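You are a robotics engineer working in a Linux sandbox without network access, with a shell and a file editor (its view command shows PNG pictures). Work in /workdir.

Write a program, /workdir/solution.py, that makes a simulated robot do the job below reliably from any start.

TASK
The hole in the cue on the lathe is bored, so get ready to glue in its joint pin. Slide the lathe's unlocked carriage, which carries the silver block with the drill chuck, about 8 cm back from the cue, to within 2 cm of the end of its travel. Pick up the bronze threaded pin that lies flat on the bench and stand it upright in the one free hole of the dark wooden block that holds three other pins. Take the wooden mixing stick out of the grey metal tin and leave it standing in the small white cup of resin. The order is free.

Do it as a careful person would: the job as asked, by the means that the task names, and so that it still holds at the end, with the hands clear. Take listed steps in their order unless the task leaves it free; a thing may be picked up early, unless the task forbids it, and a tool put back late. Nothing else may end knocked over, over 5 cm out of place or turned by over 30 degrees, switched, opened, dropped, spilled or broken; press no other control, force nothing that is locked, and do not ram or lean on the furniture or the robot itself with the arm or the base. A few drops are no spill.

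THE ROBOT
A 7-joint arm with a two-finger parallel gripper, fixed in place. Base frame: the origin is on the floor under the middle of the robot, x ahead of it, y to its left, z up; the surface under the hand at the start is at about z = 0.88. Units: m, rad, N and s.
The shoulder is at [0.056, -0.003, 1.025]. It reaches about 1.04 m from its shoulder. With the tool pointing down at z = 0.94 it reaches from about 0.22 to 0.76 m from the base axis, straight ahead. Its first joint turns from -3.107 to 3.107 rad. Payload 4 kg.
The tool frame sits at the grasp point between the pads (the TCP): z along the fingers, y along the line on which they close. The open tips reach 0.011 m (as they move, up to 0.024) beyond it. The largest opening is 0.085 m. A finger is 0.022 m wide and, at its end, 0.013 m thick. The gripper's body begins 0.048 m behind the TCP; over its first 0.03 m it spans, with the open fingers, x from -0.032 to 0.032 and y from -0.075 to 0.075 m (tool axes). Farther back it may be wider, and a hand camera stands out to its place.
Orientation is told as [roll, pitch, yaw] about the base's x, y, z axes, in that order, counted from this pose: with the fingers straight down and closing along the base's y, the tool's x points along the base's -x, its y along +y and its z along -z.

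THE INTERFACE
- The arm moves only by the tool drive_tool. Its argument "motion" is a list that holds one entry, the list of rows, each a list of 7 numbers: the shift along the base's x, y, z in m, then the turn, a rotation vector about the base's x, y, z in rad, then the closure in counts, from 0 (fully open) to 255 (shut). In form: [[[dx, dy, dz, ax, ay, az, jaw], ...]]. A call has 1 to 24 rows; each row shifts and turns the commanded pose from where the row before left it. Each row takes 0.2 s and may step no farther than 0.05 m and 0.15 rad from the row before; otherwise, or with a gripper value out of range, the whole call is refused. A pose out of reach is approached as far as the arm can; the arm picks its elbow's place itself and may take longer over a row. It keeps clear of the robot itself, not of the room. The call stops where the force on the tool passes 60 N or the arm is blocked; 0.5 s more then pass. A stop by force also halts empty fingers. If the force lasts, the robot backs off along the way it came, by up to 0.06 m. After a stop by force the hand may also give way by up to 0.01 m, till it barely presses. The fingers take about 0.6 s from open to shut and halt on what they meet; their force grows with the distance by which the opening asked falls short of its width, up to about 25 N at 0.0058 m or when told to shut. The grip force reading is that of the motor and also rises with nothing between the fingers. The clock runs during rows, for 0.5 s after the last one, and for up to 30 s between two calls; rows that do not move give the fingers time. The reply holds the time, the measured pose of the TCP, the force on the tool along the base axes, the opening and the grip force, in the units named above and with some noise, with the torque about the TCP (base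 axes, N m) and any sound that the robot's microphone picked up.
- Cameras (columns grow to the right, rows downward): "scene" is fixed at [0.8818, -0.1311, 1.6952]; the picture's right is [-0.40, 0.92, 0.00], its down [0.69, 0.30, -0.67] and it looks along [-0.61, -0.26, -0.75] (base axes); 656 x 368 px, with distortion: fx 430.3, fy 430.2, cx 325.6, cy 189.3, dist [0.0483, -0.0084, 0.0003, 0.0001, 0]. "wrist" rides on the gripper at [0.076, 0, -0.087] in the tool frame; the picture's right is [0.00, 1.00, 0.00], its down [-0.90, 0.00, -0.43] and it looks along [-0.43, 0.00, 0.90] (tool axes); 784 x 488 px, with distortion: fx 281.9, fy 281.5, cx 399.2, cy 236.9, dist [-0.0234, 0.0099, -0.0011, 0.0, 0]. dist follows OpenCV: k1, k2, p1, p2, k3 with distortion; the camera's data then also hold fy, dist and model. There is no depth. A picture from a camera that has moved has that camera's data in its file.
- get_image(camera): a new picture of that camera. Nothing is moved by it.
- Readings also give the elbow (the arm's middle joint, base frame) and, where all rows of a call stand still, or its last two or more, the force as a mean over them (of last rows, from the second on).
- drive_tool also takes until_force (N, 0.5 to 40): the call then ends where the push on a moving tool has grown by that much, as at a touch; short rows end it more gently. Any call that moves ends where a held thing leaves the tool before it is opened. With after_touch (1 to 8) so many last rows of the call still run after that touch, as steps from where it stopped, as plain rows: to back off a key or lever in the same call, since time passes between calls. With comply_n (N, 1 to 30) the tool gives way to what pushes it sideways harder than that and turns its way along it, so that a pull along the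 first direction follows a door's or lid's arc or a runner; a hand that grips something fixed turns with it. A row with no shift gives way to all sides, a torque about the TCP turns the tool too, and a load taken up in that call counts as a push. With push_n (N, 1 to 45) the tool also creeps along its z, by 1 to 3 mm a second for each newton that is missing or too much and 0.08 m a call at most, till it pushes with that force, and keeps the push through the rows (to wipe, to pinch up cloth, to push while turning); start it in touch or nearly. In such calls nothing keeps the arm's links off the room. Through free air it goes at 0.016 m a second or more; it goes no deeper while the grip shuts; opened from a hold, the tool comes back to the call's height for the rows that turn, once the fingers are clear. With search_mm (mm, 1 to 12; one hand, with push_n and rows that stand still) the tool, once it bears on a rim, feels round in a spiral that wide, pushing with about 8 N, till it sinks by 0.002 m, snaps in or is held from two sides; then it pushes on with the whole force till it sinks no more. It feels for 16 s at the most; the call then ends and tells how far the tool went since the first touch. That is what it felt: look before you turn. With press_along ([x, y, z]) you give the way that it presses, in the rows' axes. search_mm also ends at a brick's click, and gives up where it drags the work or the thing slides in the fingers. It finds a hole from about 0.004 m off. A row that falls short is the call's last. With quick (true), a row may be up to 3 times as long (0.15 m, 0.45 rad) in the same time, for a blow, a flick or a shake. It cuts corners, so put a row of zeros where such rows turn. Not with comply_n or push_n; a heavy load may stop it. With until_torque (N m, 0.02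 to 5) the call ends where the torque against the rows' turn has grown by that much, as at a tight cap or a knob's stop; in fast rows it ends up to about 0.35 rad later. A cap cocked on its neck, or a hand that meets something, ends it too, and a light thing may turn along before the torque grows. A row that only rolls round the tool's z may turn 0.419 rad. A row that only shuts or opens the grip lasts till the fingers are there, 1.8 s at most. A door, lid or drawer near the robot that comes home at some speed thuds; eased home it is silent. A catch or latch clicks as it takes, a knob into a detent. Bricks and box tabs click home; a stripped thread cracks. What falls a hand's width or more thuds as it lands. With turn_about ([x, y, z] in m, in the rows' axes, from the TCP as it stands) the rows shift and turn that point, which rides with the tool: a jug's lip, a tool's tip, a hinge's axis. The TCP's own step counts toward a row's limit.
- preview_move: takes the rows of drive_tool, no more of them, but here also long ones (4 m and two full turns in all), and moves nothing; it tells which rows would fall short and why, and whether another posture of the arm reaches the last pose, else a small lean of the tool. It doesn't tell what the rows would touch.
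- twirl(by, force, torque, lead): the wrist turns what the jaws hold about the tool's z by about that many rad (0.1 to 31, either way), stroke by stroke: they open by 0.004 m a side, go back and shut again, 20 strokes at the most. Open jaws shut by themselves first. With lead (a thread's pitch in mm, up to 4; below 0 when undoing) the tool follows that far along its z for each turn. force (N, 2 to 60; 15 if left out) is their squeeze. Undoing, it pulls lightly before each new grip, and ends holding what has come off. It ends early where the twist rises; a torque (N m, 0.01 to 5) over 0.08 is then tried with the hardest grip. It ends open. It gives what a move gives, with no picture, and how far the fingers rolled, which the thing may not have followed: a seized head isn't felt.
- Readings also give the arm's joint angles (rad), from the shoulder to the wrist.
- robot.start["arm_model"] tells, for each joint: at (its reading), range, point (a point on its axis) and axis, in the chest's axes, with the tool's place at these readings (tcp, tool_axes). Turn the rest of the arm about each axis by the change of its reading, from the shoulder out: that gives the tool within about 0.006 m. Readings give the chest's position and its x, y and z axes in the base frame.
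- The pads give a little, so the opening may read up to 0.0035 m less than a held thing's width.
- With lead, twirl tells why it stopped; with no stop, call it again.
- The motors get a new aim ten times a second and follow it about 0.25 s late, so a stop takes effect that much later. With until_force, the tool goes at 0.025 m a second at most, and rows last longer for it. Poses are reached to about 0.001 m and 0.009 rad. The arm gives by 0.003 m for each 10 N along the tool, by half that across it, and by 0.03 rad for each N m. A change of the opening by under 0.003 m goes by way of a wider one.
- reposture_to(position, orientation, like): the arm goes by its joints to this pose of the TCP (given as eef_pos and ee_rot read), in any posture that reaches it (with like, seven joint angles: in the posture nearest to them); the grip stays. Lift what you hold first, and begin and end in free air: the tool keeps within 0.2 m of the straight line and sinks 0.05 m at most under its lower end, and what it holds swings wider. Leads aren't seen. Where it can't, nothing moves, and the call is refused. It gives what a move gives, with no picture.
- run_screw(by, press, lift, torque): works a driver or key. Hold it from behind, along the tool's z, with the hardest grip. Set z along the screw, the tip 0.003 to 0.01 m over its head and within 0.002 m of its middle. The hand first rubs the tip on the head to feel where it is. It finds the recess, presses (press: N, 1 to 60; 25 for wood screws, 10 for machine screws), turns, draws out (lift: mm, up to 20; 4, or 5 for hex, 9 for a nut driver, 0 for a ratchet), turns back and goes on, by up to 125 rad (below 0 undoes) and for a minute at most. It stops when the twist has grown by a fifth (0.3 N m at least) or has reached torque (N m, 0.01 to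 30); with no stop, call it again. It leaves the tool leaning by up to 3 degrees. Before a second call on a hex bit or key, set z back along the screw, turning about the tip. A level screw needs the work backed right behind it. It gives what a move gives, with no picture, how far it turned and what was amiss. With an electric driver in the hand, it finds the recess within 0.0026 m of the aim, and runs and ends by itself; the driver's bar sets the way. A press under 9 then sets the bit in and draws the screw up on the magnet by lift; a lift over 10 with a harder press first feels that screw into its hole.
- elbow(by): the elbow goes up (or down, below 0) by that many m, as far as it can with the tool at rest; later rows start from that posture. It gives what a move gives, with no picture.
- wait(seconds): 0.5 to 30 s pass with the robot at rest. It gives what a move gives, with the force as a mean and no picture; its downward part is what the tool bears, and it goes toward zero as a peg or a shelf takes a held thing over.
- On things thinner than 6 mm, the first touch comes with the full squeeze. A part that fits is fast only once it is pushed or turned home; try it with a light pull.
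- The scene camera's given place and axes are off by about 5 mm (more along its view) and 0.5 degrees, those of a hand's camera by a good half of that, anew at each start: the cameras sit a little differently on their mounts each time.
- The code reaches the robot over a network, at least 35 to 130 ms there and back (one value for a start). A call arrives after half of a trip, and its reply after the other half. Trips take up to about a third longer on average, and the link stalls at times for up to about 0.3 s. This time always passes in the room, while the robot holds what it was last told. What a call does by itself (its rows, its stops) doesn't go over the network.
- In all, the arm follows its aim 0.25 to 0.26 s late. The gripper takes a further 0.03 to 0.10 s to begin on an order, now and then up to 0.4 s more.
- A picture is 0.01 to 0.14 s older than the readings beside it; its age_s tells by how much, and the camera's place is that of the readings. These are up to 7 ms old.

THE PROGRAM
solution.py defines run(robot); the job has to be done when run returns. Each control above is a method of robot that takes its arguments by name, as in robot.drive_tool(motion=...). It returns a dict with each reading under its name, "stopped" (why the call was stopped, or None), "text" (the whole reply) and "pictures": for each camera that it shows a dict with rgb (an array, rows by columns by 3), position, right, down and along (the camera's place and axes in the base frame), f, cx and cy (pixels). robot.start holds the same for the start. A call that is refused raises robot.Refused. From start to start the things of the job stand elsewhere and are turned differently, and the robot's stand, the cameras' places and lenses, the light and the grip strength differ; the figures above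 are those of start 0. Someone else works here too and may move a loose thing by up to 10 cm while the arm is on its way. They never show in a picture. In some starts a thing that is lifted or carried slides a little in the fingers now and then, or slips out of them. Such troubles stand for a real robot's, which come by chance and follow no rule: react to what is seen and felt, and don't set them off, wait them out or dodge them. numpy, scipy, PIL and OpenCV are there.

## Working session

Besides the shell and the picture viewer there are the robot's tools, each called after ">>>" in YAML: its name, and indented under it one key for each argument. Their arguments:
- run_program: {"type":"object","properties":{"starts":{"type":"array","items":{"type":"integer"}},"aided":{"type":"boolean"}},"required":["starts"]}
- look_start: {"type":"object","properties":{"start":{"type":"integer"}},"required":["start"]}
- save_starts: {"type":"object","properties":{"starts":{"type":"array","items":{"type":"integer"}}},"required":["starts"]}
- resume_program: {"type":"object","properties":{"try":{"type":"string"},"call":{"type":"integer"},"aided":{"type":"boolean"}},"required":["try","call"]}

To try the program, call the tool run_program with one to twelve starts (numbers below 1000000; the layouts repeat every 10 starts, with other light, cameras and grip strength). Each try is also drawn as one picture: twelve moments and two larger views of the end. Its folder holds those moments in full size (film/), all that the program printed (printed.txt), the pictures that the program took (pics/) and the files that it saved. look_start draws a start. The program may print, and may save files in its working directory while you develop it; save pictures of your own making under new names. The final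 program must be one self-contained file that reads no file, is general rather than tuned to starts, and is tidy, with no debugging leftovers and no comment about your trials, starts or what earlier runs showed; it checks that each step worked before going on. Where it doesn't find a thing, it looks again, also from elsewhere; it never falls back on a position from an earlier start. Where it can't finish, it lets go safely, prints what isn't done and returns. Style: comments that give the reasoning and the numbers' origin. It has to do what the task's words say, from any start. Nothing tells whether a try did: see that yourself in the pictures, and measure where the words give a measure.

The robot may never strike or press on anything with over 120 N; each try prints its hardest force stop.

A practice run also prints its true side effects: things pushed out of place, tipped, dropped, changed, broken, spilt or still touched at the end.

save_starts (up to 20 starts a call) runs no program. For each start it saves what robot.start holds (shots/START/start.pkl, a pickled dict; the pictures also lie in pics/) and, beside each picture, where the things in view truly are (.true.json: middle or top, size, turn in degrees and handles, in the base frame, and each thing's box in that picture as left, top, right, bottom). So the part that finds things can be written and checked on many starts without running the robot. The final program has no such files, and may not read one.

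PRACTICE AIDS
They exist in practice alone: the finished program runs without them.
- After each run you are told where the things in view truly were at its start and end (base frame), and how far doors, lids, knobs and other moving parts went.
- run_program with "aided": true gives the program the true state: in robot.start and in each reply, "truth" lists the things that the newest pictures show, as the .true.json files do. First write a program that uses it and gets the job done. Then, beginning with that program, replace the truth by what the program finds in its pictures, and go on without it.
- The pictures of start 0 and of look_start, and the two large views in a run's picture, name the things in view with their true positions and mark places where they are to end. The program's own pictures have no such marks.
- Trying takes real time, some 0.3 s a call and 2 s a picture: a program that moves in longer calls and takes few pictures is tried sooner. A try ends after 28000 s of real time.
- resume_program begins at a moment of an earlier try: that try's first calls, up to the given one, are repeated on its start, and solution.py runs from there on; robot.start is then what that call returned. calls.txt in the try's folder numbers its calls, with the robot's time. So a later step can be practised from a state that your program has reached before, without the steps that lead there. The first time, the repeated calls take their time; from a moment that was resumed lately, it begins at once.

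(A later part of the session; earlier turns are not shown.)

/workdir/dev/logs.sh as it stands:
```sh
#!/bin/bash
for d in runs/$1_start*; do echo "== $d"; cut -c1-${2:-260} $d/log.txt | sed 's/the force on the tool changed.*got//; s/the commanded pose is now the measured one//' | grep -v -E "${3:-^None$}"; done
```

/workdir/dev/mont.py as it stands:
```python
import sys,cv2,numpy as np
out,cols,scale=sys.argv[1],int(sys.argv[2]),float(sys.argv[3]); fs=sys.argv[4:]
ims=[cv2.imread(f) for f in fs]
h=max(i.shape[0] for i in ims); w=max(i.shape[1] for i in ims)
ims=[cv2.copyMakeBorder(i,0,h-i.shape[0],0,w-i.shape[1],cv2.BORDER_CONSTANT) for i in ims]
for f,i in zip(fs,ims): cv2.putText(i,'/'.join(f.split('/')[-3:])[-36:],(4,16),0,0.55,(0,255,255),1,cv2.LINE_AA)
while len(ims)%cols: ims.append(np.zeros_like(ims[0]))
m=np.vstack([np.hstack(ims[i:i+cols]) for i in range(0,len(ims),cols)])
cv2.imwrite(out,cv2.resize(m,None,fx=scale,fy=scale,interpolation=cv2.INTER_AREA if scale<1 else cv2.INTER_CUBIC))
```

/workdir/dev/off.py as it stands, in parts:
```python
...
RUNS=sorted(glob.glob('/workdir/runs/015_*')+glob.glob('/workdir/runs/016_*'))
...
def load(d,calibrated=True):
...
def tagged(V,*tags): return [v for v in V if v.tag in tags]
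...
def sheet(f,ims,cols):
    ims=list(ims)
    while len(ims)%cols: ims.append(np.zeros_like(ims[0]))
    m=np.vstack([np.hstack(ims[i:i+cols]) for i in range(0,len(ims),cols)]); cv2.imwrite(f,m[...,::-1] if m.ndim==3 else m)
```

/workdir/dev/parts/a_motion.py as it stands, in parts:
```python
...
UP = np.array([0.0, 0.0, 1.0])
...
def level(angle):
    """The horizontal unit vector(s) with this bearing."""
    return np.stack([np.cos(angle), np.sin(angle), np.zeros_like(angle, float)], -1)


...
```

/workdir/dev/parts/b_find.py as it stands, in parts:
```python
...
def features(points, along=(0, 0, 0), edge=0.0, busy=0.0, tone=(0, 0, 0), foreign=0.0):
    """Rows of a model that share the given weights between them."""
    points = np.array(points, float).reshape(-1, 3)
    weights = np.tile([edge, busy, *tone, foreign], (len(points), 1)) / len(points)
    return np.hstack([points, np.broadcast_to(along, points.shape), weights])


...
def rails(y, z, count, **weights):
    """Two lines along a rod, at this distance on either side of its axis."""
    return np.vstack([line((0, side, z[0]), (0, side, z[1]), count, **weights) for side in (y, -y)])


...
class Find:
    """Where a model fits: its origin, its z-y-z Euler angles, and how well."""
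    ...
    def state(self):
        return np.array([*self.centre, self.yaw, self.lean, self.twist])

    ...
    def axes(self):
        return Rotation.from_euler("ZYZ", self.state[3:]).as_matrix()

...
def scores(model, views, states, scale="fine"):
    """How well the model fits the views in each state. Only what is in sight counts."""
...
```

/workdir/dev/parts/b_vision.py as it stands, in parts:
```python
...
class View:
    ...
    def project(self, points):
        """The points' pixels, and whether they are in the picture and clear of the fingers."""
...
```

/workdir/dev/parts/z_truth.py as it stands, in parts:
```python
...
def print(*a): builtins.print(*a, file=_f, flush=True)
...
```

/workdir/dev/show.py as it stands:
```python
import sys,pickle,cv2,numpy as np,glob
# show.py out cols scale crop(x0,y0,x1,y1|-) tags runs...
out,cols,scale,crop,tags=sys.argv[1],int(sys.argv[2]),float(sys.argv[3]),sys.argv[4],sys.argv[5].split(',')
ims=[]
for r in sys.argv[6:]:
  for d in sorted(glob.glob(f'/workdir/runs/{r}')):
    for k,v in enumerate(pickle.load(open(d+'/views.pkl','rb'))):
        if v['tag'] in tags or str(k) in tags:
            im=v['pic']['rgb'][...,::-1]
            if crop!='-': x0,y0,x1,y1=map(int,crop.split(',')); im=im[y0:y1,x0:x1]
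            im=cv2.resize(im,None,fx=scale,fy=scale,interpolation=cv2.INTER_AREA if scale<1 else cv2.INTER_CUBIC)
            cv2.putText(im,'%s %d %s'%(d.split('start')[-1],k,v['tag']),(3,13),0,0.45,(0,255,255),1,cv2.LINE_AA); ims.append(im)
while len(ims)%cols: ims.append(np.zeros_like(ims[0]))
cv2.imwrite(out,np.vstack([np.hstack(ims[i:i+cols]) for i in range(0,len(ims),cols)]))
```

>>> run_program:
  starts: [31,32,33,36,39]

```text
start 31: the program ran to its end; ended at 406 s after 183 calls; force stops 0; side effects: none; picture: runs/019_start31/film.png
truly, at the start (base frame, m): lathe carriage middle [0.556, 0.106, 0.966], slid to 0.08 (shut 0.0, open 0.11); bronze joint pin middle [0.055, -0.352, 0.885], turned 45.0 degrees; free hole of the pin block top [0.211, -0.227, 0.887], turned -45.0 degrees; wooden mixing stick middle [0.433, -0.32, 0.953], turned 45.0 degrees; mixing cup middle [-0.002, -0.431, 0.905], turned 140.0 degrees; steel joint pin middle [0.156, -0.282, 0.926], turned -45.0 degrees; steel joint pin middle [0.175, -0.264, 0.926], turned -45.0 degrees; brass joint pin middle [0.193, -0.245, 0.926], turned -45.0 degrees; drilled pin block middle [0.184, -0.255, 0.894], turned -45.0 degrees; felt buffing pad middle [0.191, -0.488, 0.902], turned -45.0 degrees; cork sanding block middle [0.29, -0.403, 0.893], turned 30.0 degrees; tin of mixing sticks middle [0.417, -0.304, 0.915], turned -45.0 degrees; wax tin lid middle [0.198, -0.636, 0.905], turned -45.0 degrees; tin of cue wax middle [0.198, -0.636, 0.892], turned -45.0 degrees; paper towel middle [0.064, -0.717, 0.886]
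truly, at the end (base frame, m): lathe carriage middle [0.5, 0.05, 0.966], slid to 0.0011 (shut 0.0, open 0.11); bronze joint pin middle [0.217, -0.228, 0.926], turned -90.0 degrees; free hole of the pin block top [0.217, -0.228, 0.887], turned -47.0 degrees; wooden mixing stick middle [-0.01, -0.459, 0.94], turned -16.0 degrees; mixing cup middle [-0.002, -0.431, 0.905], turned 140.0 degrees; steel joint pin middle [0.16, -0.281, 0.926], turned -47.0 degrees; steel joint pin middle [0.179, -0.264, 0.926], turned -47.0 degrees; brass joint pin middle [0.198, -0.246, 0.926], turned -47.0 degrees; drilled pin block middle [0.188, -0.255, 0.894], turned -47.0 degrees; felt buffing pad middle [0.191, -0.488, 0.902], turned -45.0 degrees; cork sanding block middle [0.29, -0.403, 0.893], turned 30.0 degrees; wax tin lid middle [0.198, -0.636, 0.905], turned -45.0 degrees; paper towel middle [0.064, -0.717, 0.886]; tin of cue wax middle [0.198, -0.636, 0.892], turned -45.0 degrees
truly, parts that move: lathe carriage slides from 0 (shut) to 110 (open) mm: 80 at the start, 0 to 80 on the way, 1.1 at the end; chest catch turns from 0 (shut) to 80 (open) degrees: 0 at the start, 0 to 0 on the way, 0 at the end; resin pump slides from 0 (shut) to 18 (open) mm: -0 at the start, -0 to -0 on the way, -0 at the end; clamp jaw turns from -23 (shut) to 20 (open) degrees: -0.9 at the start, -0.9 to -0.9 on the way, -0.9 at the end; clamp jaw turns from -25 (shut) to 20 (open) degrees: -0.3 at the start, -0.3 to -0.2 on the way, -0.2 at the end; three-wing lock knob turns from 0 (shut) to 120 (open) degrees: 0 at the start, 0 to 0 on the way, 0 at the end; cross slide slides from 0 (shut) to 8 (open) mm: -0 at the start, -0 to -0 on the way, -0 at the end; readout unit button slides from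 0 (shut) to 2 (open) mm: -0 at the start, -0 to -0 on the way, -0 at the end
setback: the pin did not go in
Done: the pin in its hole.
Done: the carriage slid back.
Done: the stick in the resin.

start 32: the program ran to its end; ended at 293 s after 136 calls; force stops 0; side effects: none; picture: runs/019_start32/film.png
truly, at the start (base frame, m): lathe carriage middle [0.419, 0.568, 0.966], slid to 0.08 (shut 0.0, open 0.11); bronze joint pin middle [0.388, -0.11, 0.885], turned 90.0 degrees; free hole of the pin block top [0.41, 0.089, 0.887], turned 0.0 degrees; wooden mixing stick middle [0.632, 0.18, 0.953], turned 90.0 degrees; mixing cup middle [0.283, -0.112, 0.905], turned 170.0 degrees; steel joint pin middle [0.41, 0.011, 0.926], turned 0.0 degrees; steel joint pin middle [0.41, 0.037, 0.926], turned 0.0 degrees; brass joint pin middle [0.41, 0.063, 0.926], turned 0.0 degrees; felt buffing pad middle [0.58, -0.11, 0.902], turned 0.0 degrees; drilled pin block middle [0.41, 0.05, 0.894], turned 0.0 degrees; cork sanding block middle [0.59, 0.02, 0.893], turned 75.0 degrees; wax tin lid middle [0.69, -0.21, 0.905], turned 0.0 degrees; tin of cue wax middle [0.69, -0.21, 0.892], turned 0.0 degrees; tin of mixing sticks middle [0.61, 0.18, 0.915], turned 0.0 degrees; paper towel middle [0.652, -0.361, 0.886]
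truly, at the end (base frame, m): lathe carriage middle [0.419, 0.489, 0.966], slid to 0.0007 (shut 0.0, open 0.11); bronze joint pin middle [0.412, 0.091, 0.926], turned 40.0 degrees; free hole of the pin block top [0.412, 0.091, 0.887], turned -1.0 degrees; wooden mixing stick middle [0.308, -0.127, 0.94], turned 59.0 degrees; mixing cup middle [0.283, -0.112, 0.905], turned 170.0 degrees; steel joint pin middle [0.411, 0.012, 0.926], turned -1.0 degrees; steel joint pin middle [0.411, 0.038, 0.926], turned -1.0 degrees; brass joint pin middle [0.412, 0.065, 0.926], turned -1.0 degrees; drilled pin block middle [0.411, 0.052, 0.894], turned -1.0 degrees; felt buffing pad middle [0.58, -0.11, 0.902], turned 0.0 degrees
truly, parts that move: lathe carriage slides from 0 (shut) to 110 (open) mm: 80 at the start, 0 to 80.1 on the way, 0.7 at the end; clamp jaw turns from -25 (shut) to 20 (open) degrees: -0.3 at the start, -0.3 to -0.2 on the way, -0.2 at the end; readout unit button slides from 0 (shut) to 2 (open) mm: -0 at the start, -0 to -0 on the way, -0 at the end; readout on-off button slides from 0 (shut) to 2 (open) mm: -0 at the start, -0 to -0 on the way, -0 at the end; clamp jaw turns from -23 (shut) to 20 (open) degrees: -0.9 at the start, -0.9 to -0.9 on the way, -0.9 at the end; three-wing lock knob turns from 0 (shut) to 120 (open) degrees: 0 at the start, 0 to 0 on the way, 0 at the end; readout zero button slides from 0 (shut) to 2 (open) mm: -0 at the start, -0 to -0 on the way, -0 at the end; carriage thumbscrew turns from 0 (shut) to 120 (open) degrees: 90 at the start, 90 to 90 on the way, 90 at the end
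Done: the pin in its hole.
Done: the carriage slid back.
Done: the stick in the resin.

start 33: the program ran to its end; ended at 305 s after 131 calls; force stops 0; side effects: none; picture: runs/019_start33/film.png
truly, at the start (base frame, m): lathe carriage middle [0.768, 0.176, 0.966], slid to 0.08 (shut 0.0, open 0.11); bronze joint pin middle [0.267, -0.281, 0.885], turned 45.0 degrees; free hole of the pin block top [0.424, -0.156, 0.887], turned -45.0 degrees; wooden mixing stick middle [0.645, -0.249, 0.953], turned 45.0 degrees; mixing cup middle [0.218, -0.363, 0.905], turned -9.0 degrees; brass joint pin middle [0.405, -0.175, 0.926], turned -45.0 degrees; steel joint pin middle [0.387, -0.193, 0.926], turned -45.0 degrees; steel joint pin middle [0.368, -0.211, 0.926], turned -45.0 degrees; drilled pin block middle [0.396, -0.184, 0.894], turned -45.0 degrees; clamp jaw middle [0.69, 0.093, 1.02], turned to -0.3 degrees (shut -25.0, open 20.0); spring clamp middle [0.69, 0.093, 0.995], turned -118.0 degrees; clamp jaw middle [0.752, 0.037, 1.012], turned to -0.9 degrees (shut -23.0, open 20.0); tin of mixing sticks middle [0.629, -0.233, 0.915], turned -45.0 degrees; three-wing lock knob middle [0.755, 0.142, 1.091], turned to 0.0 degrees (shut 0.0, open 120.0); spring clamp middle [0.752, 0.036, 0.992], turned -112.0 degrees; cork sanding block middle [0.502, -0.332, 0.893], turned 30.0 degrees
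truly, at the end (base frame, m): lathe carriage middle [0.713, 0.121, 0.966], slid to 0.0012 (shut 0.0, open 0.11); bronze joint pin middle [0.423, -0.155, 0.926], turned 0.0 degrees; free hole of the pin block top [0.423, -0.156, 0.887], turned -45.0 degrees; wooden mixing stick middle [0.218, -0.393, 0.94], turned 1.0 degrees; mixing cup middle [0.218, -0.363, 0.905], turned -9.0 degrees; steel joint pin middle [0.368, -0.211, 0.926], turned -45.0 degrees; steel joint pin middle [0.387, -0.193, 0.926], turned -45.0 degrees; felt buffing pad middle [0.403, -0.417, 0.902], turned -45.0 degrees; brass joint pin middle [0.405, -0.174, 0.926], turned -45.0 degrees; drilled pin block middle [0.396, -0.184, 0.894], turned -45.0 degrees; paper towel middle [0.276, -0.646, 0.886]; wax tin lid middle [0.41, -0.566, 0.905], turned -45.0 degrees; tin of cue wax middle [0.41, -0.566, 0.892], turned -45.0 degrees; cork sanding block middle [0.502, -0.332, 0.893], turned 30.0 degrees
truly, parts that move: lathe carriage slides from 0 (shut) to 110 (open) mm: 80 at the start, 0 to 80 on the way, 1.2 at the end; clamp jaw turns from -25 (shut) to 20 (open) degrees: -0.3 at the start, -0.3 to -0.2 on the way, -0.2 at the end; clamp jaw turns from -23 (shut) to 20 (open) degrees: -0.9 at the start, -0.9 to -0.9 on the way, -0.9 at the end; three-wing lock knob turns from 0 (shut) to 120 (open) degrees: 0 at the start, 0 to 0 on the way, 0 at the end; readout zero button slides from 0 (shut) to 2 (open) mm: -0 at the start, -0 to -0 on the way, -0 at the end; readout unit button slides from 0 (shut) to 2 (open) mm: -0 at the start, -0 to -0 on the way, -0 at the end; readout on-off button slides from 0 (shut) to 2 (open) mm: -0 at the start, -0 to -0 on the way, -0 at the end; carriage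 thumbscrew turns from 0 (shut) to 120 (open) degrees: 90 at the start, 90 to 90 on the way, 90 at the end
Done: the pin in its hole.
Done: the carriage slid back.
Done: the stick in the resin.

start 36: the program ran to its end; ended at 295 s after 134 calls; force stops 0; side effects: none; picture: runs/019_start36/film.png
truly, at the start (base frame, m): lathe carriage middle [0.469, 0.718, 0.966], slid to 0.08 (shut 0.0, open 0.11); bronze joint pin middle [0.438, 0.04, 0.885], turned 90.0 degrees; free hole of the pin block top [0.46, 0.239, 0.887], turned 0.0 degrees; wooden mixing stick middle [0.682, 0.33, 0.953], turned 90.0 degrees; mixing cup middle [0.332, 0.009, 0.905], turned 0.0 degrees; steel joint pin middle [0.46, 0.161, 0.926], turned 0.0 degrees; steel joint pin middle [0.46, 0.187, 0.926], turned 0.0 degrees; brass joint pin middle [0.46, 0.213, 0.926], turned 0.0 degrees; drilled pin block middle [0.46, 0.2, 0.894], turned 0.0 degrees; felt buffing pad middle [0.63, 0.04, 0.902], turned 0.0 degrees; cork sanding block middle [0.64, 0.17, 0.893], turned 75.0 degrees
truly, at the end (base frame, m): lathe carriage middle [0.469, 0.638, 0.966], slid to 0.0004 (shut 0.0, open 0.11); bronze joint pin middle [0.46, 0.238, 0.926], turned 40.0 degrees; free hole of the pin block top [0.46, 0.239, 0.887], turned 0.0 degrees; wooden mixing stick middle [0.332, -0.022, 0.941], turned 0.0 degrees; mixing cup middle [0.332, 0.009, 0.905], turned 0.0 degrees; steel joint pin middle [0.46, 0.161, 0.926], turned 0.0 degrees; steel joint pin middle [0.46, 0.187, 0.926], turned 0.0 degrees; brass joint pin middle [0.46, 0.213, 0.926], turned 0.0 degrees; drilled pin block middle [0.46, 0.2, 0.894], turned 0.0 degrees; felt buffing pad middle [0.63, 0.04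, 0.902], turned 0.0 degrees; cork sanding block middle [0.64, 0.17, 0.893], turned 75.0 degrees
truly, parts that move: lathe carriage slides from 0 (shut) to 110 (open) mm: 80 at the start, 0 to 80 on the way, 0.4 at the end; clamp jaw turns from -25 (shut) to 20 (open) degrees: -0.3 at the start, -0.3 to -0.2 on the way, -0.2 at the end; clamp jaw turns from -23 (shut) to 20 (open) degrees: -0.9 at the start, -0.9 to -0.9 on the way, -0.9 at the end; three-wing lock knob turns from 0 (shut) to 120 (open) degrees: 0 at the start, 0 to 0 on the way, 0 at the end; clamp jaw turns from -25 (shut) to 20 (open) degrees: -0.3 at the start, -0.3 to -0.3 on the way, -0.3 at the end; cross feed wheel turns from 0 (shut) to 1440 (open) degrees: -0 at the start, -0 to -0 on the way, -0 at the end; carriage thumbscrew turns from 0 (shut) to 120 (open) degrees: 90 at the start, 90 to 90 on the way, 90 at the end; cross slide slides from 0 (shut) to 8 (open) mm: -0 at the start, -0 to -0 on the way, -0 at the end
Done: the pin in its hole.
Done: the carriage slid back.
Done: the stick in the resin.

start 39: the program ran to its end; ended at 230 s after 97 calls; force stops 0; side effects: none; picture: runs/019_start39/film.png
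truly, at the start (base frame, m): lathe carriage middle [0.519, 0.668, 0.966], slid to 0.08 (shut 0.0, open 0.11); bronze joint pin middle [0.488, -0.01, 0.885], turned 90.0 degrees; free hole of the pin block top [0.51, 0.189, 0.887], turned 0.0 degrees; wooden mixing stick middle [0.732, 0.28, 0.953], turned 90.0 degrees; mixing cup middle [0.397, -0.07, 0.905], turned 34.0 degrees; brass joint pin middle [0.51, 0.163, 0.926], turned 0.0 degrees; steel joint pin middle [0.51, 0.137, 0.926], turned 0.0 degrees; steel joint pin middle [0.51, 0.111, 0.926], turned 0.0 degrees; drilled pin block middle [0.51, 0.15, 0.894], turned 0.0 degrees; clamp jaw middle [0.522, 0.554, 1.02], turned to -0.3 degrees (shut -25.0, open 20.0); spring clamp middle [0.522, 0.554, 0.995], turned -73.0 degrees; cross feed wheel middle [0.39, 0.646, 0.96], turned to -0.0 degrees (shut 0.0, open 1440.0); carriage thumbscrew middle [0.475, 0.645, 1.024], turned to 90.0 degrees (shut 0.0, open 120.0)
truly, at the end (base frame, m): lathe carriage middle [0.519, 0.588, 0.966], slid to 0.0003 (shut 0.0, open 0.11); bronze joint pin middle [0.509, 0.189, 0.926], turned 40.0 degrees; free hole of the pin block top [0.51, 0.189, 0.887], turned 0.0 degrees; wooden mixing stick middle [0.732, 0.28, 0.953], turned 90.0 degrees; mixing cup middle [0.397, -0.07, 0.905], turned 34.0 degrees; steel joint pin middle [0.51, 0.111, 0.926], turned 0.0 degrees; steel joint pin middle [0.51, 0.137, 0.926], turned 0.0 degrees; brass joint pin middle [0.51, 0.163, 0.926], turned 0.0 degrees; drilled pin block middle [0.51, 0.15, 0.894], turned 0.0 degrees; felt buffing pad middle [0.68, -0.01, 0.902], turned 0.0 degrees
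truly, parts that move: lathe carriage slides from 0 (shut) to 110 (open) mm: 80 at the start, 0 to 80 on the way, 0.3 at the end; clamp jaw turns from -25 (shut) to 20 (open) degrees: -0.3 at the start, -0.3 to -0.3 on the way, -0.3 at the end; cross feed wheel turns from 0 (shut) to 1440 (open) degrees: -0 at the start, -0.1 to -0 on the way, -0.1 at the end; carriage thumbscrew turns from 0 (shut) to 120 (open) degrees: 90 at the start, 90 to 90 on the way, 90 at the end; clamp jaw turns from -25 (shut) to 20 (open) degrees: -0.3 at the start, -0.3 to -0.2 on the way, -0.2 at the end; three-wing lock knob turns from 0 (shut) to 120 (open) degrees: 0 at the start, 0 to 0 on the way, 0 at the end; clamp jaw turns from -23 (shut) to 20 (open) degrees: -0.9 at the start, -0.9 to -0.9 on the way, -0.9 at the end; cross slide slides from 0 (shut) to 8 (open) mm: -0 at the start, -0 to -0 on the way, -0 at the end
Done: the pin in its hole.
Done: the carriage slid back.
Done: the stick in the resin.
```

```bash
cd /workdir; dev/logs.sh 019 150 ' S [0-9]| c [0-9].*NOTHING' | grep -v -E "carriage c|grasp stick"
```

```text
== runs/019_start31
     stick 1.08 [ 0.433 -0.32   0.954] [-45.  11.  -0.]
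  #11 pin block c 1.06 0.82 0.38 [ 0.184 -0.255] 44
  #12 bronze pin c 1.47 0.30 0.09 [ 0.055 -0.351] -45
     plan pick up the bronze pin 0.99
  #13 pick_off_bench check 1.15 [ 0.  -1.5  0. ] 1.15
     stop  stopped in row 8: the  short [-0.2 -0.1 -3.9] w 0.0246 F [-1.1 -0.6 -0.3]
     grasp bronze pin 0.0088 angle 60 tilt -30
  #14 insert_pin check 1.41 [0.5 0.3 0. ] 1.41
     stop  stopped in row 5: the  short [ -1.3   0.2 -22. ] w 0.0088 F [0.1 0.  0.3]
     stop search None short [ 4.2 -0.4  1.5] w 0.0088 F [ 0.  -0.3  4.5]
     stop search stopped in row 2: it sank and bears again, or is held from two sides;  short [1.6 2.2 9.8] 
     stop  stopped in row 24: the short [ 0.4 -0.6 -3.6] w 0.0088 F [-0.2 -0.3 -0.2]
SETBACK the pin did not go in t 195.3 w 0.0852 p [ 0.082 -0.379  0.968]
  #16 pin block c 1.02 0.76 0.56 [ 0.188 -0.255] 43
  #17 bronze pin c 1.36 0.43 0.43 [ 0.054 -0.35 ] -44
     plan pick up the bronze pin 0.94
  #18 pick_off_bench check 1.09 [ 1. -3.  0.] 1.09
     stop  stopped in row 8: the  short [ 0.8 -0.4 -4. ] w 0.0239 F [0.7 0.  0.4]
     grasp bronze pin 0.0091 angle 60 tilt -30
  #19 insert_pin check 1.56 [0.5 0.3 0. ] 1.56
     stop  stopped in row 15: the short [-0.  -0.4 -3.2] w 0.0091 F [-0.2 -0.3  0.2]
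  #21 pin block c 1.19 0.78 0.36 [ 0.189 -0.254] 43
     stop  stopped in row 19: the short [-21.  -20.7  -0.1] w 0.0567 F [ 0.4 -1.6  2. ]
  #27 resin cup c 1.01 0.24 0.22 [-0.002 -0.431] 0
  #29 tin c 1.04 0.38 0.38 [ 0.418 -0.305] 0
     stick 1.20 [ 0.433 -0.319  0.951] [-46.  11.   0.]
  #30 pick_from_pot check 1.20 [ 0.1 -0.2  0.2] 1.19
  #31 place_stick check 1.06 [-0.2 -0.2  0. ] 1.06
     stop  stopped in row 18: the short [ 0.1  0.9 -5.9] w 0.0118 F [ 0.  -0.2 -0.3]
  #33 resin cup c 0.91 0.25 0.22 [-0.002 -0.43 ] 0
     stick 1.20 [-0.01  -0.459  0.942] [-106.   39.    2.]
end t 405.6 cpu 118
== runs/019_start32
     stick 1.10 [0.63  0.179 0.95 ] [ 2. 13.  1.]
  #11 pin block c 0.91 0.67 0.44 [0.41 0.05] 90
  #12 bronze pin c 1.42 0.40 0.08 [ 0.388 -0.109] -1
  #13 pick_off_bench check 1.20 [-2.  -0.9  0. ] 1.20
     stop  stopped in row 8: the  short [-1.1  1.4 -4. ] w 0.0243 F [0.2 0.1 0.4]
     grasp bronze pin 0.0094 angle 60 tilt -30
  #14 insert_pin check 1.50 [-0.1  0.3  0. ] 1.50
     stop  stopped in row 5: the  short [  0.4  -0.5 -22.9] w 0.0094 F [-0.2  0.2  1.4]
     stop search stopped in row 2: it sank and bears again, or is held from two sides;  short [-2.2 -3.1 20.
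  #16 pin block c 1.15 0.75 0.37 [0.411 0.051] 89
     stop  stopped in row 20: the short [  0.2 -29.1  -0.5] w 0.0568 F [-0.9 -0.3  0. ]
  #22 resin cup c 1.01 0.31 0.25 [ 0.283 -0.112] 0
  #24 tin c 1.04 0.58 0.57 [0.61 0.18] 0
     stick 1.08 [0.632 0.18  0.952] [ 0. 10. -2.]
  #25 pick_from_pot check 1.05 [-0.1 -0.  -0.1] 0.99
  #26 place_stick check 1.06 [ 0.4 -0.2  0. ] 1.06
     stop  stopped in row 17: the short [ 0.2 -0.4 -6.7] w 0.0121 F [-0.2  0.6  1.2]
  #28 resin cup c 0.96 0.32 0.29 [ 0.283 -0.112] 0
     stick 1.23 [ 0.301 -0.124  0.933] [-30.  39.  -3.]
end t 293.4 cpu 106
== runs/019_start33
     stick 1.24 [ 0.644 -0.247  0.952] [-46.  13.   1.]
  #11 pin block c 1.02 0.77 0.46 [ 0.396 -0.184] 44
  #12 bronze pin c 1.47 0.50 0.28 [ 0.268 -0.281] -44
     plan pick up the bronze pin 1.35
  #13 pick_off_bench check 1.19 [-0.8 -0.3  0. ] 1.19
     stop  stopped in row 8: the  short [-0.6  0.6 -4.1] w 0.0244 F [-0.6  0.5  1.1]
     grasp bronze pin 0.0088 angle 60 tilt -30
  #14 insert_pin check 1.50 [0.2 0.3 0. ] 1.50
     stop  stopped in row 15: the short [ 0.7 -1.1 -4.2] w 0.0088 F [ 0.8  0.6 -0.1]
  #16 pin block c 1.14 0.76 0.37 [ 0.396 -0.183] 45
     stop  stopped in row 19: the short [-20.4 -20.2  -0.1] w 0.0569 F [-0.3  1.5 -0.4]
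  #22 resin cup c 1.07 0.19 0.14 [ 0.218 -0.363] 0
  #24 tin c 1.07 1.07 0.42 [ 0.629 -0.234] 0
     stick 1.27 [ 0.644 -0.248  0.951] [-45.  11.  -3.]
  #25 pick_from_pot check 1.28 [ 0.4 -0.3  0.3] 1.31
  #26 place_stick check 1.09 [0.  0.5 0. ] 1.09
     stop  stopped in row 18: the short [-0.2 -1.1 -4.4] w 0.0121 F [-0.2  0.1  0. ]
  #28 resin cup c 0.95 0.20 0.19 [ 0.217 -0.363] 0
     stick 1.31 [ 0.218 -0.392  0.942] [-90.  39.   1.]
end t 305.0 cpu 109
== runs/019_start36
     stick 1.13 [0.681 0.33  0.952] [ 0. 12.  2.]
  #11 pin block c 1.01 0.76 0.47 [0.46 0.2 ] 90
  #12 bronze pin c 1.53 1.52 0.37 [0.438 0.041] 0
  #13 pick_off_bench check 1.15 [-1.5 -1.   0. ] 1.15
     stop  stopped in row 8: the  short [ 0.2 -0.1 -3.9] w 0.0245 F [0.1 1.2 0.6]
     grasp bronze pin 0.0093 angle 60 tilt -30
  #14 insert_pin check 1.42 [0.4 0.1 0. ] 1.42
     stop  stopped in row 15: the short [-0.   1.  -3.3] w 0.0093 F [0.5 0.2 0.6]
  #16 pin block c 1.19 0.77 0.40 [0.46 0.2 ] 90
     stop  stopped in row 19: the short [ -1.7 -29.1   0.2] w 0.0568 F [0.8 0.9 0.5]
  #22 resin cup c 0.94 0.31 0.31 [0.332 0.009] 0
  #24 tin c 1.05 0.55 0.55 [0.66 0.33] 0
     stick 1.18 [0.681 0.33  0.95 ] [ 1. 11. -3.]
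  #25 pick_from_pot check 1.20 [0.1 0.  0.9] 1.25
  #26 place_stick check 1.11 [0.5 0.4 0. ] 1.11
     stop  stopped in row 17: the short [-0.2 -0.6 -7.2] w 0.0118 F [ 0.6 -0.7  0.4]
  #28 resin cup c 0.85 0.32 0.29 [0.332 0.009] 0
     stick 1.29 [ 0.331 -0.022  0.94 ] [-90.  41.  -4.]
end t 295.0 cpu 105
== runs/019_start39
     stick 1.12 [0.731 0.28  0.951] [ 0. 12.  1.]
  #11 pin block c 1.00 0.74 0.48 [0.51 0.15] 90
  #12 bronze pin c 1.68 1.48 0.58 [ 0.488 -0.009] 1
  #13 pick_off_bench check 1.12 [-1.6 -1.1  0. ] 1.12
     stop  stopped in row 8: the  short [-0.1 -0.1 -3.8] w 0.0246 F [-1.1 -0.5  1. ]
     grasp bronze pin 0.0094 angle 60 tilt -30
  #14 insert_pin check 1.44 [-0.4  0.   0. ] 1.44
     stop  stopped in row 15: the short [ 0.1 -0.1 -3. ] w 0.0094 F [-0.4 -0.3  0.2]
  #16 pin block c 1.14 0.74 0.36 [0.51 0.15] 90
     stop  stopped in row 20: the short [  0.2 -29.3  -0.5] w 0.0567 F [-0.1  0.8  0.1]
  #22 resin cup c 1.07 0.26 0.25 [ 0.397 -0.07 ] 0
     stick 0.73 [ 0.398 -0.043  0.951] [69. 12. 32.]
end t 229.6 cpu 97
```

```bash
cd /workdir; python dev/show.py dev/m1.png 7 2.0 335,170,465,350 insert_pin 019_start31 019_start32 019_start33 019_start36 019_start39 018_start30; python dev/show.py dev/m2.png 2 0.9 - 21,22 019_start39; python dev/mont.py dev/z.png 1 1 dev/m1.png dev/m2.png
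```

```text
(no output)
```

View /workdir/dev/z.png

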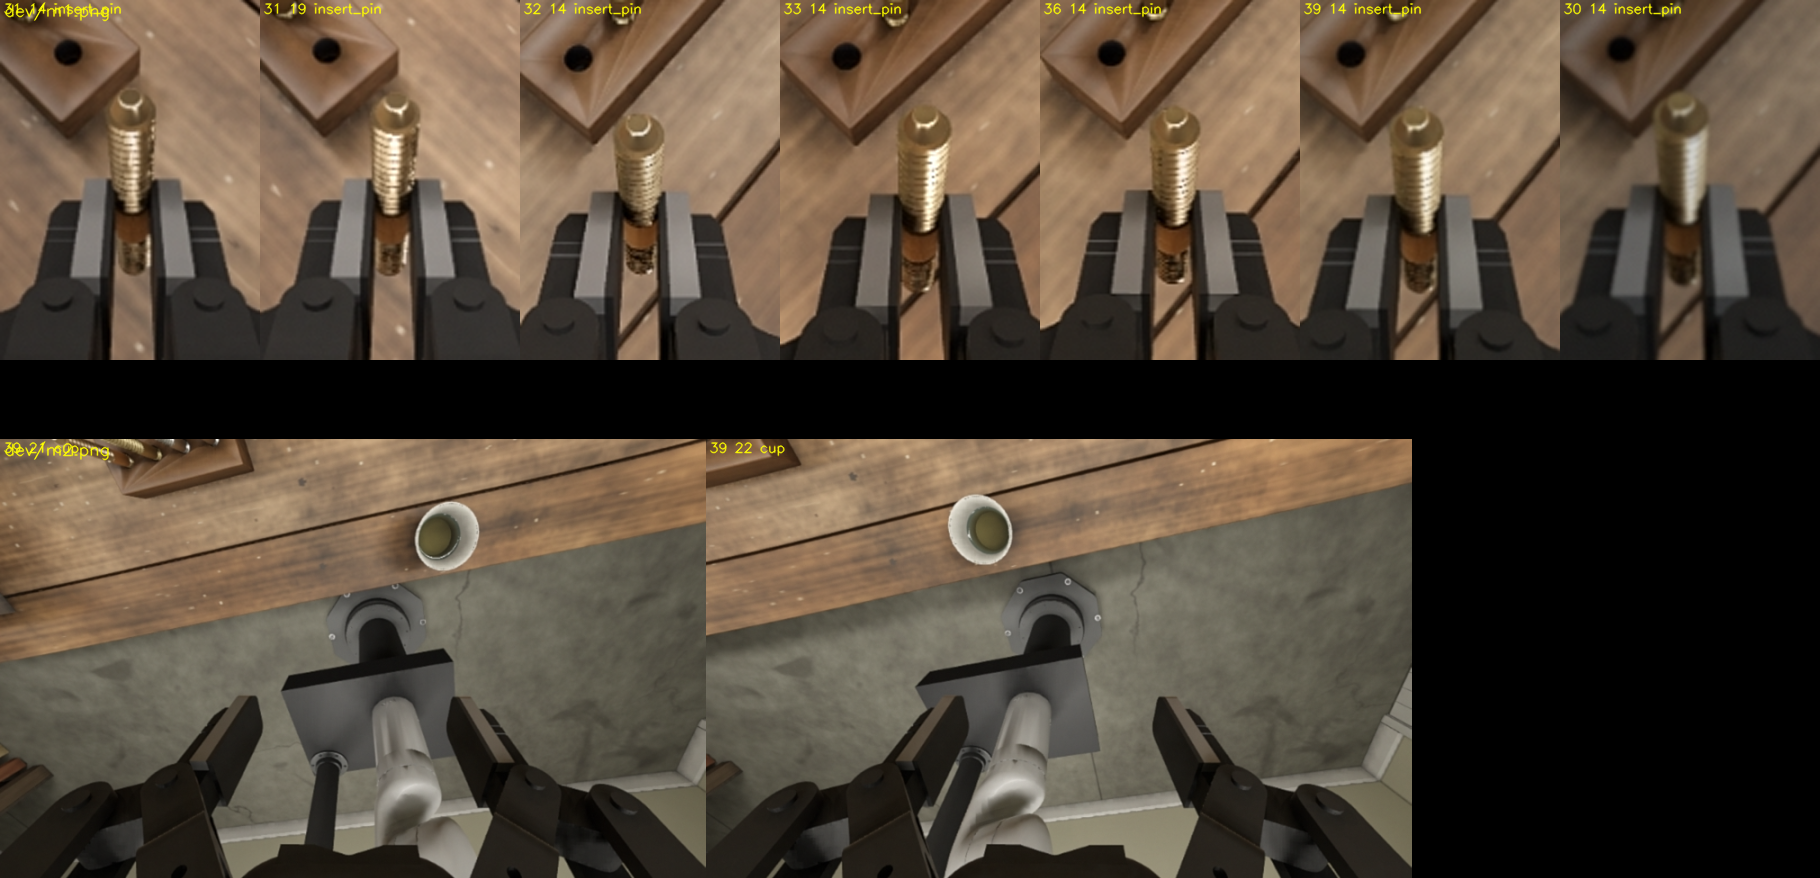

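```bash
cd /workdir; cat > dev/t16.py <<'E'
import sys,copy; sys.path.insert(0,'dev')
from off import *
def arc(z,r,side,**w):
    a=np.radians([-50,-25,0,25,50])+side
    return features(z*UP+r*level(a),along=level(a+math.pi/2),**w)
HELD=np.vstack([arc(0.0342,0.0046,math.pi,edge=0.5),arc(-0.038,0.0044,0,edge=0.5),rails(0.0045,(0.012,0.032),8,edge=0.25),rails(0.0044,(-0.036,-0.024),5,edge=0.15),
  arc(0.040,0.0046,math.pi,busy=-0.3),arc(-0.048,0.003,0,busy=-0.3),arc(-0.033,0.003,0,busy=0.2)])
def inhand(v):
    v=copy.copy(v); v.tool_p=np.zeros(3); v.tool_axes=np.eye(3); P=v.project
    v.project=lambda p:(lambda r:(r[0],np.ones_like(r[1])))(P(p)); return v
def fit(v,grip,angle):
    g=np.stack(np.meshgrid(np.arange(-0.012,0.0121,0.0005),np.radians(np.arange(-10,10.1,0.5)),np.radians([-2,0,2])),-1).reshape(-1,3)
    def st(g):
        lean=math.pi-angle-g[:,1]; z=np.column_stack([np.sin(lean)*np.cos(g[:,2]),np.sin(lean)*np.sin(g[:,2]),np.cos(lean)])
        return np.column_stack([grip-(0.007+g[:,:1])*z,g[:,2],lean,0*lean])
    s=scores(HELD,[v],st(g)); b=g[s.argmax()]
    g=b+np.stack(np.meshgrid(np.arange(-5,6)*0.0002,np.radians(np.arange(-5,6)*0.15),np.radians(np.arange(-8,9)*0.25)),-1).reshape(-1,3); s=scores(HELD,[v],st(g)); b=g[s.argmax()]
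    return b,s.max(),st(b[None])[0]
ims=[]
for d in sorted(glob.glob('runs/01[89]_*'))+RUNS:
    eye,V=load(d); out=[]
    for v in tagged(V,'insert_pin','pinheld','preinsert','overhole'):
        h=v.hold or dict(grip=np.array([0.0087,0,0.0195]),angle=radians(60)); w=inhand(v); b,s,state=fit(w,h['grip'],h['angle'])
        out.append('%.2f s%.1f a%.1f b%.1f'%(s,b[0]*1000,*np.degrees(b[1:])))
        f=Find(state[:3],*state[3:]); px=w.project(HELD[:36,:3]@f.axes.T+f.centre)[0]; im=cv2.resize(v.rgb[200:340,365:435],None,fx=3,fy=3,interpolation=2)
        for x,y in px: cv2.circle(im,(int((x-365+.5)*3),int((y-200+.5)*3)),1,(0,255,0),-1)
        ims.append(im)
    print(d[-2:],' | '.join(out))
sheet('dev/m1.png',ims[:16],8)
E
python dev/t16.py
```

```text
30 0.93 s-0.2 a0.6 b0.8
31 0.97 s-1.0 a1.2 b-0.2 | 0.92 s0.5 a0.8 b1.0
32 0.95 s-0.3 a-3.1 b0.8
33 0.78 s-3.8 a-6.9 b0.2
36 0.88 s1.2 a1.2 b-0.5
39 0.94 s0.8 a0.2 b1.2
22 0.93 s-2.0 a-0.1 b-0.2 | 0.76 s-1.5 a0.5 b0.2 | 0.84 s-1.0 a2.9 b0.2
26 1.05 s-4.0 a-2.4 b0.0 | 0.77 s-3.4 a-2.0 b-0.5 | 0.97 s0.8 a3.7 b0.2
23 1.12 s-1.8 a4.8 b-0.2 | 0.92 s-2.0 a5.7 b0.0 | 0.98 s-1.7 a5.2 b-0.2
24 1.04 s-2.5 a-0.2 b-0.2 | 0.86 s-1.8 a0.1 b0.8 | 0.87 s-2.5 a-0.3 b-0.8
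27 1.08 s-1.0 a0.8 b-1.2 | 0.72 s-0.6 a0.8 b-1.2 | 0.88 s-1.5 a0.5 b-0.5
28 1.21 s-2.0 a-0.3 b-0.2 | 0.80 s-2.0 a-0.3 b-0.8 | 0.88 s-0.2 a2.9 b0.0
29 1.12 s-1.2 a0.0 b0.2 | 0.78 s-0.8 a0.2 b0.5 | 0.86 s-2.0 a-0.1 b-0.2
```

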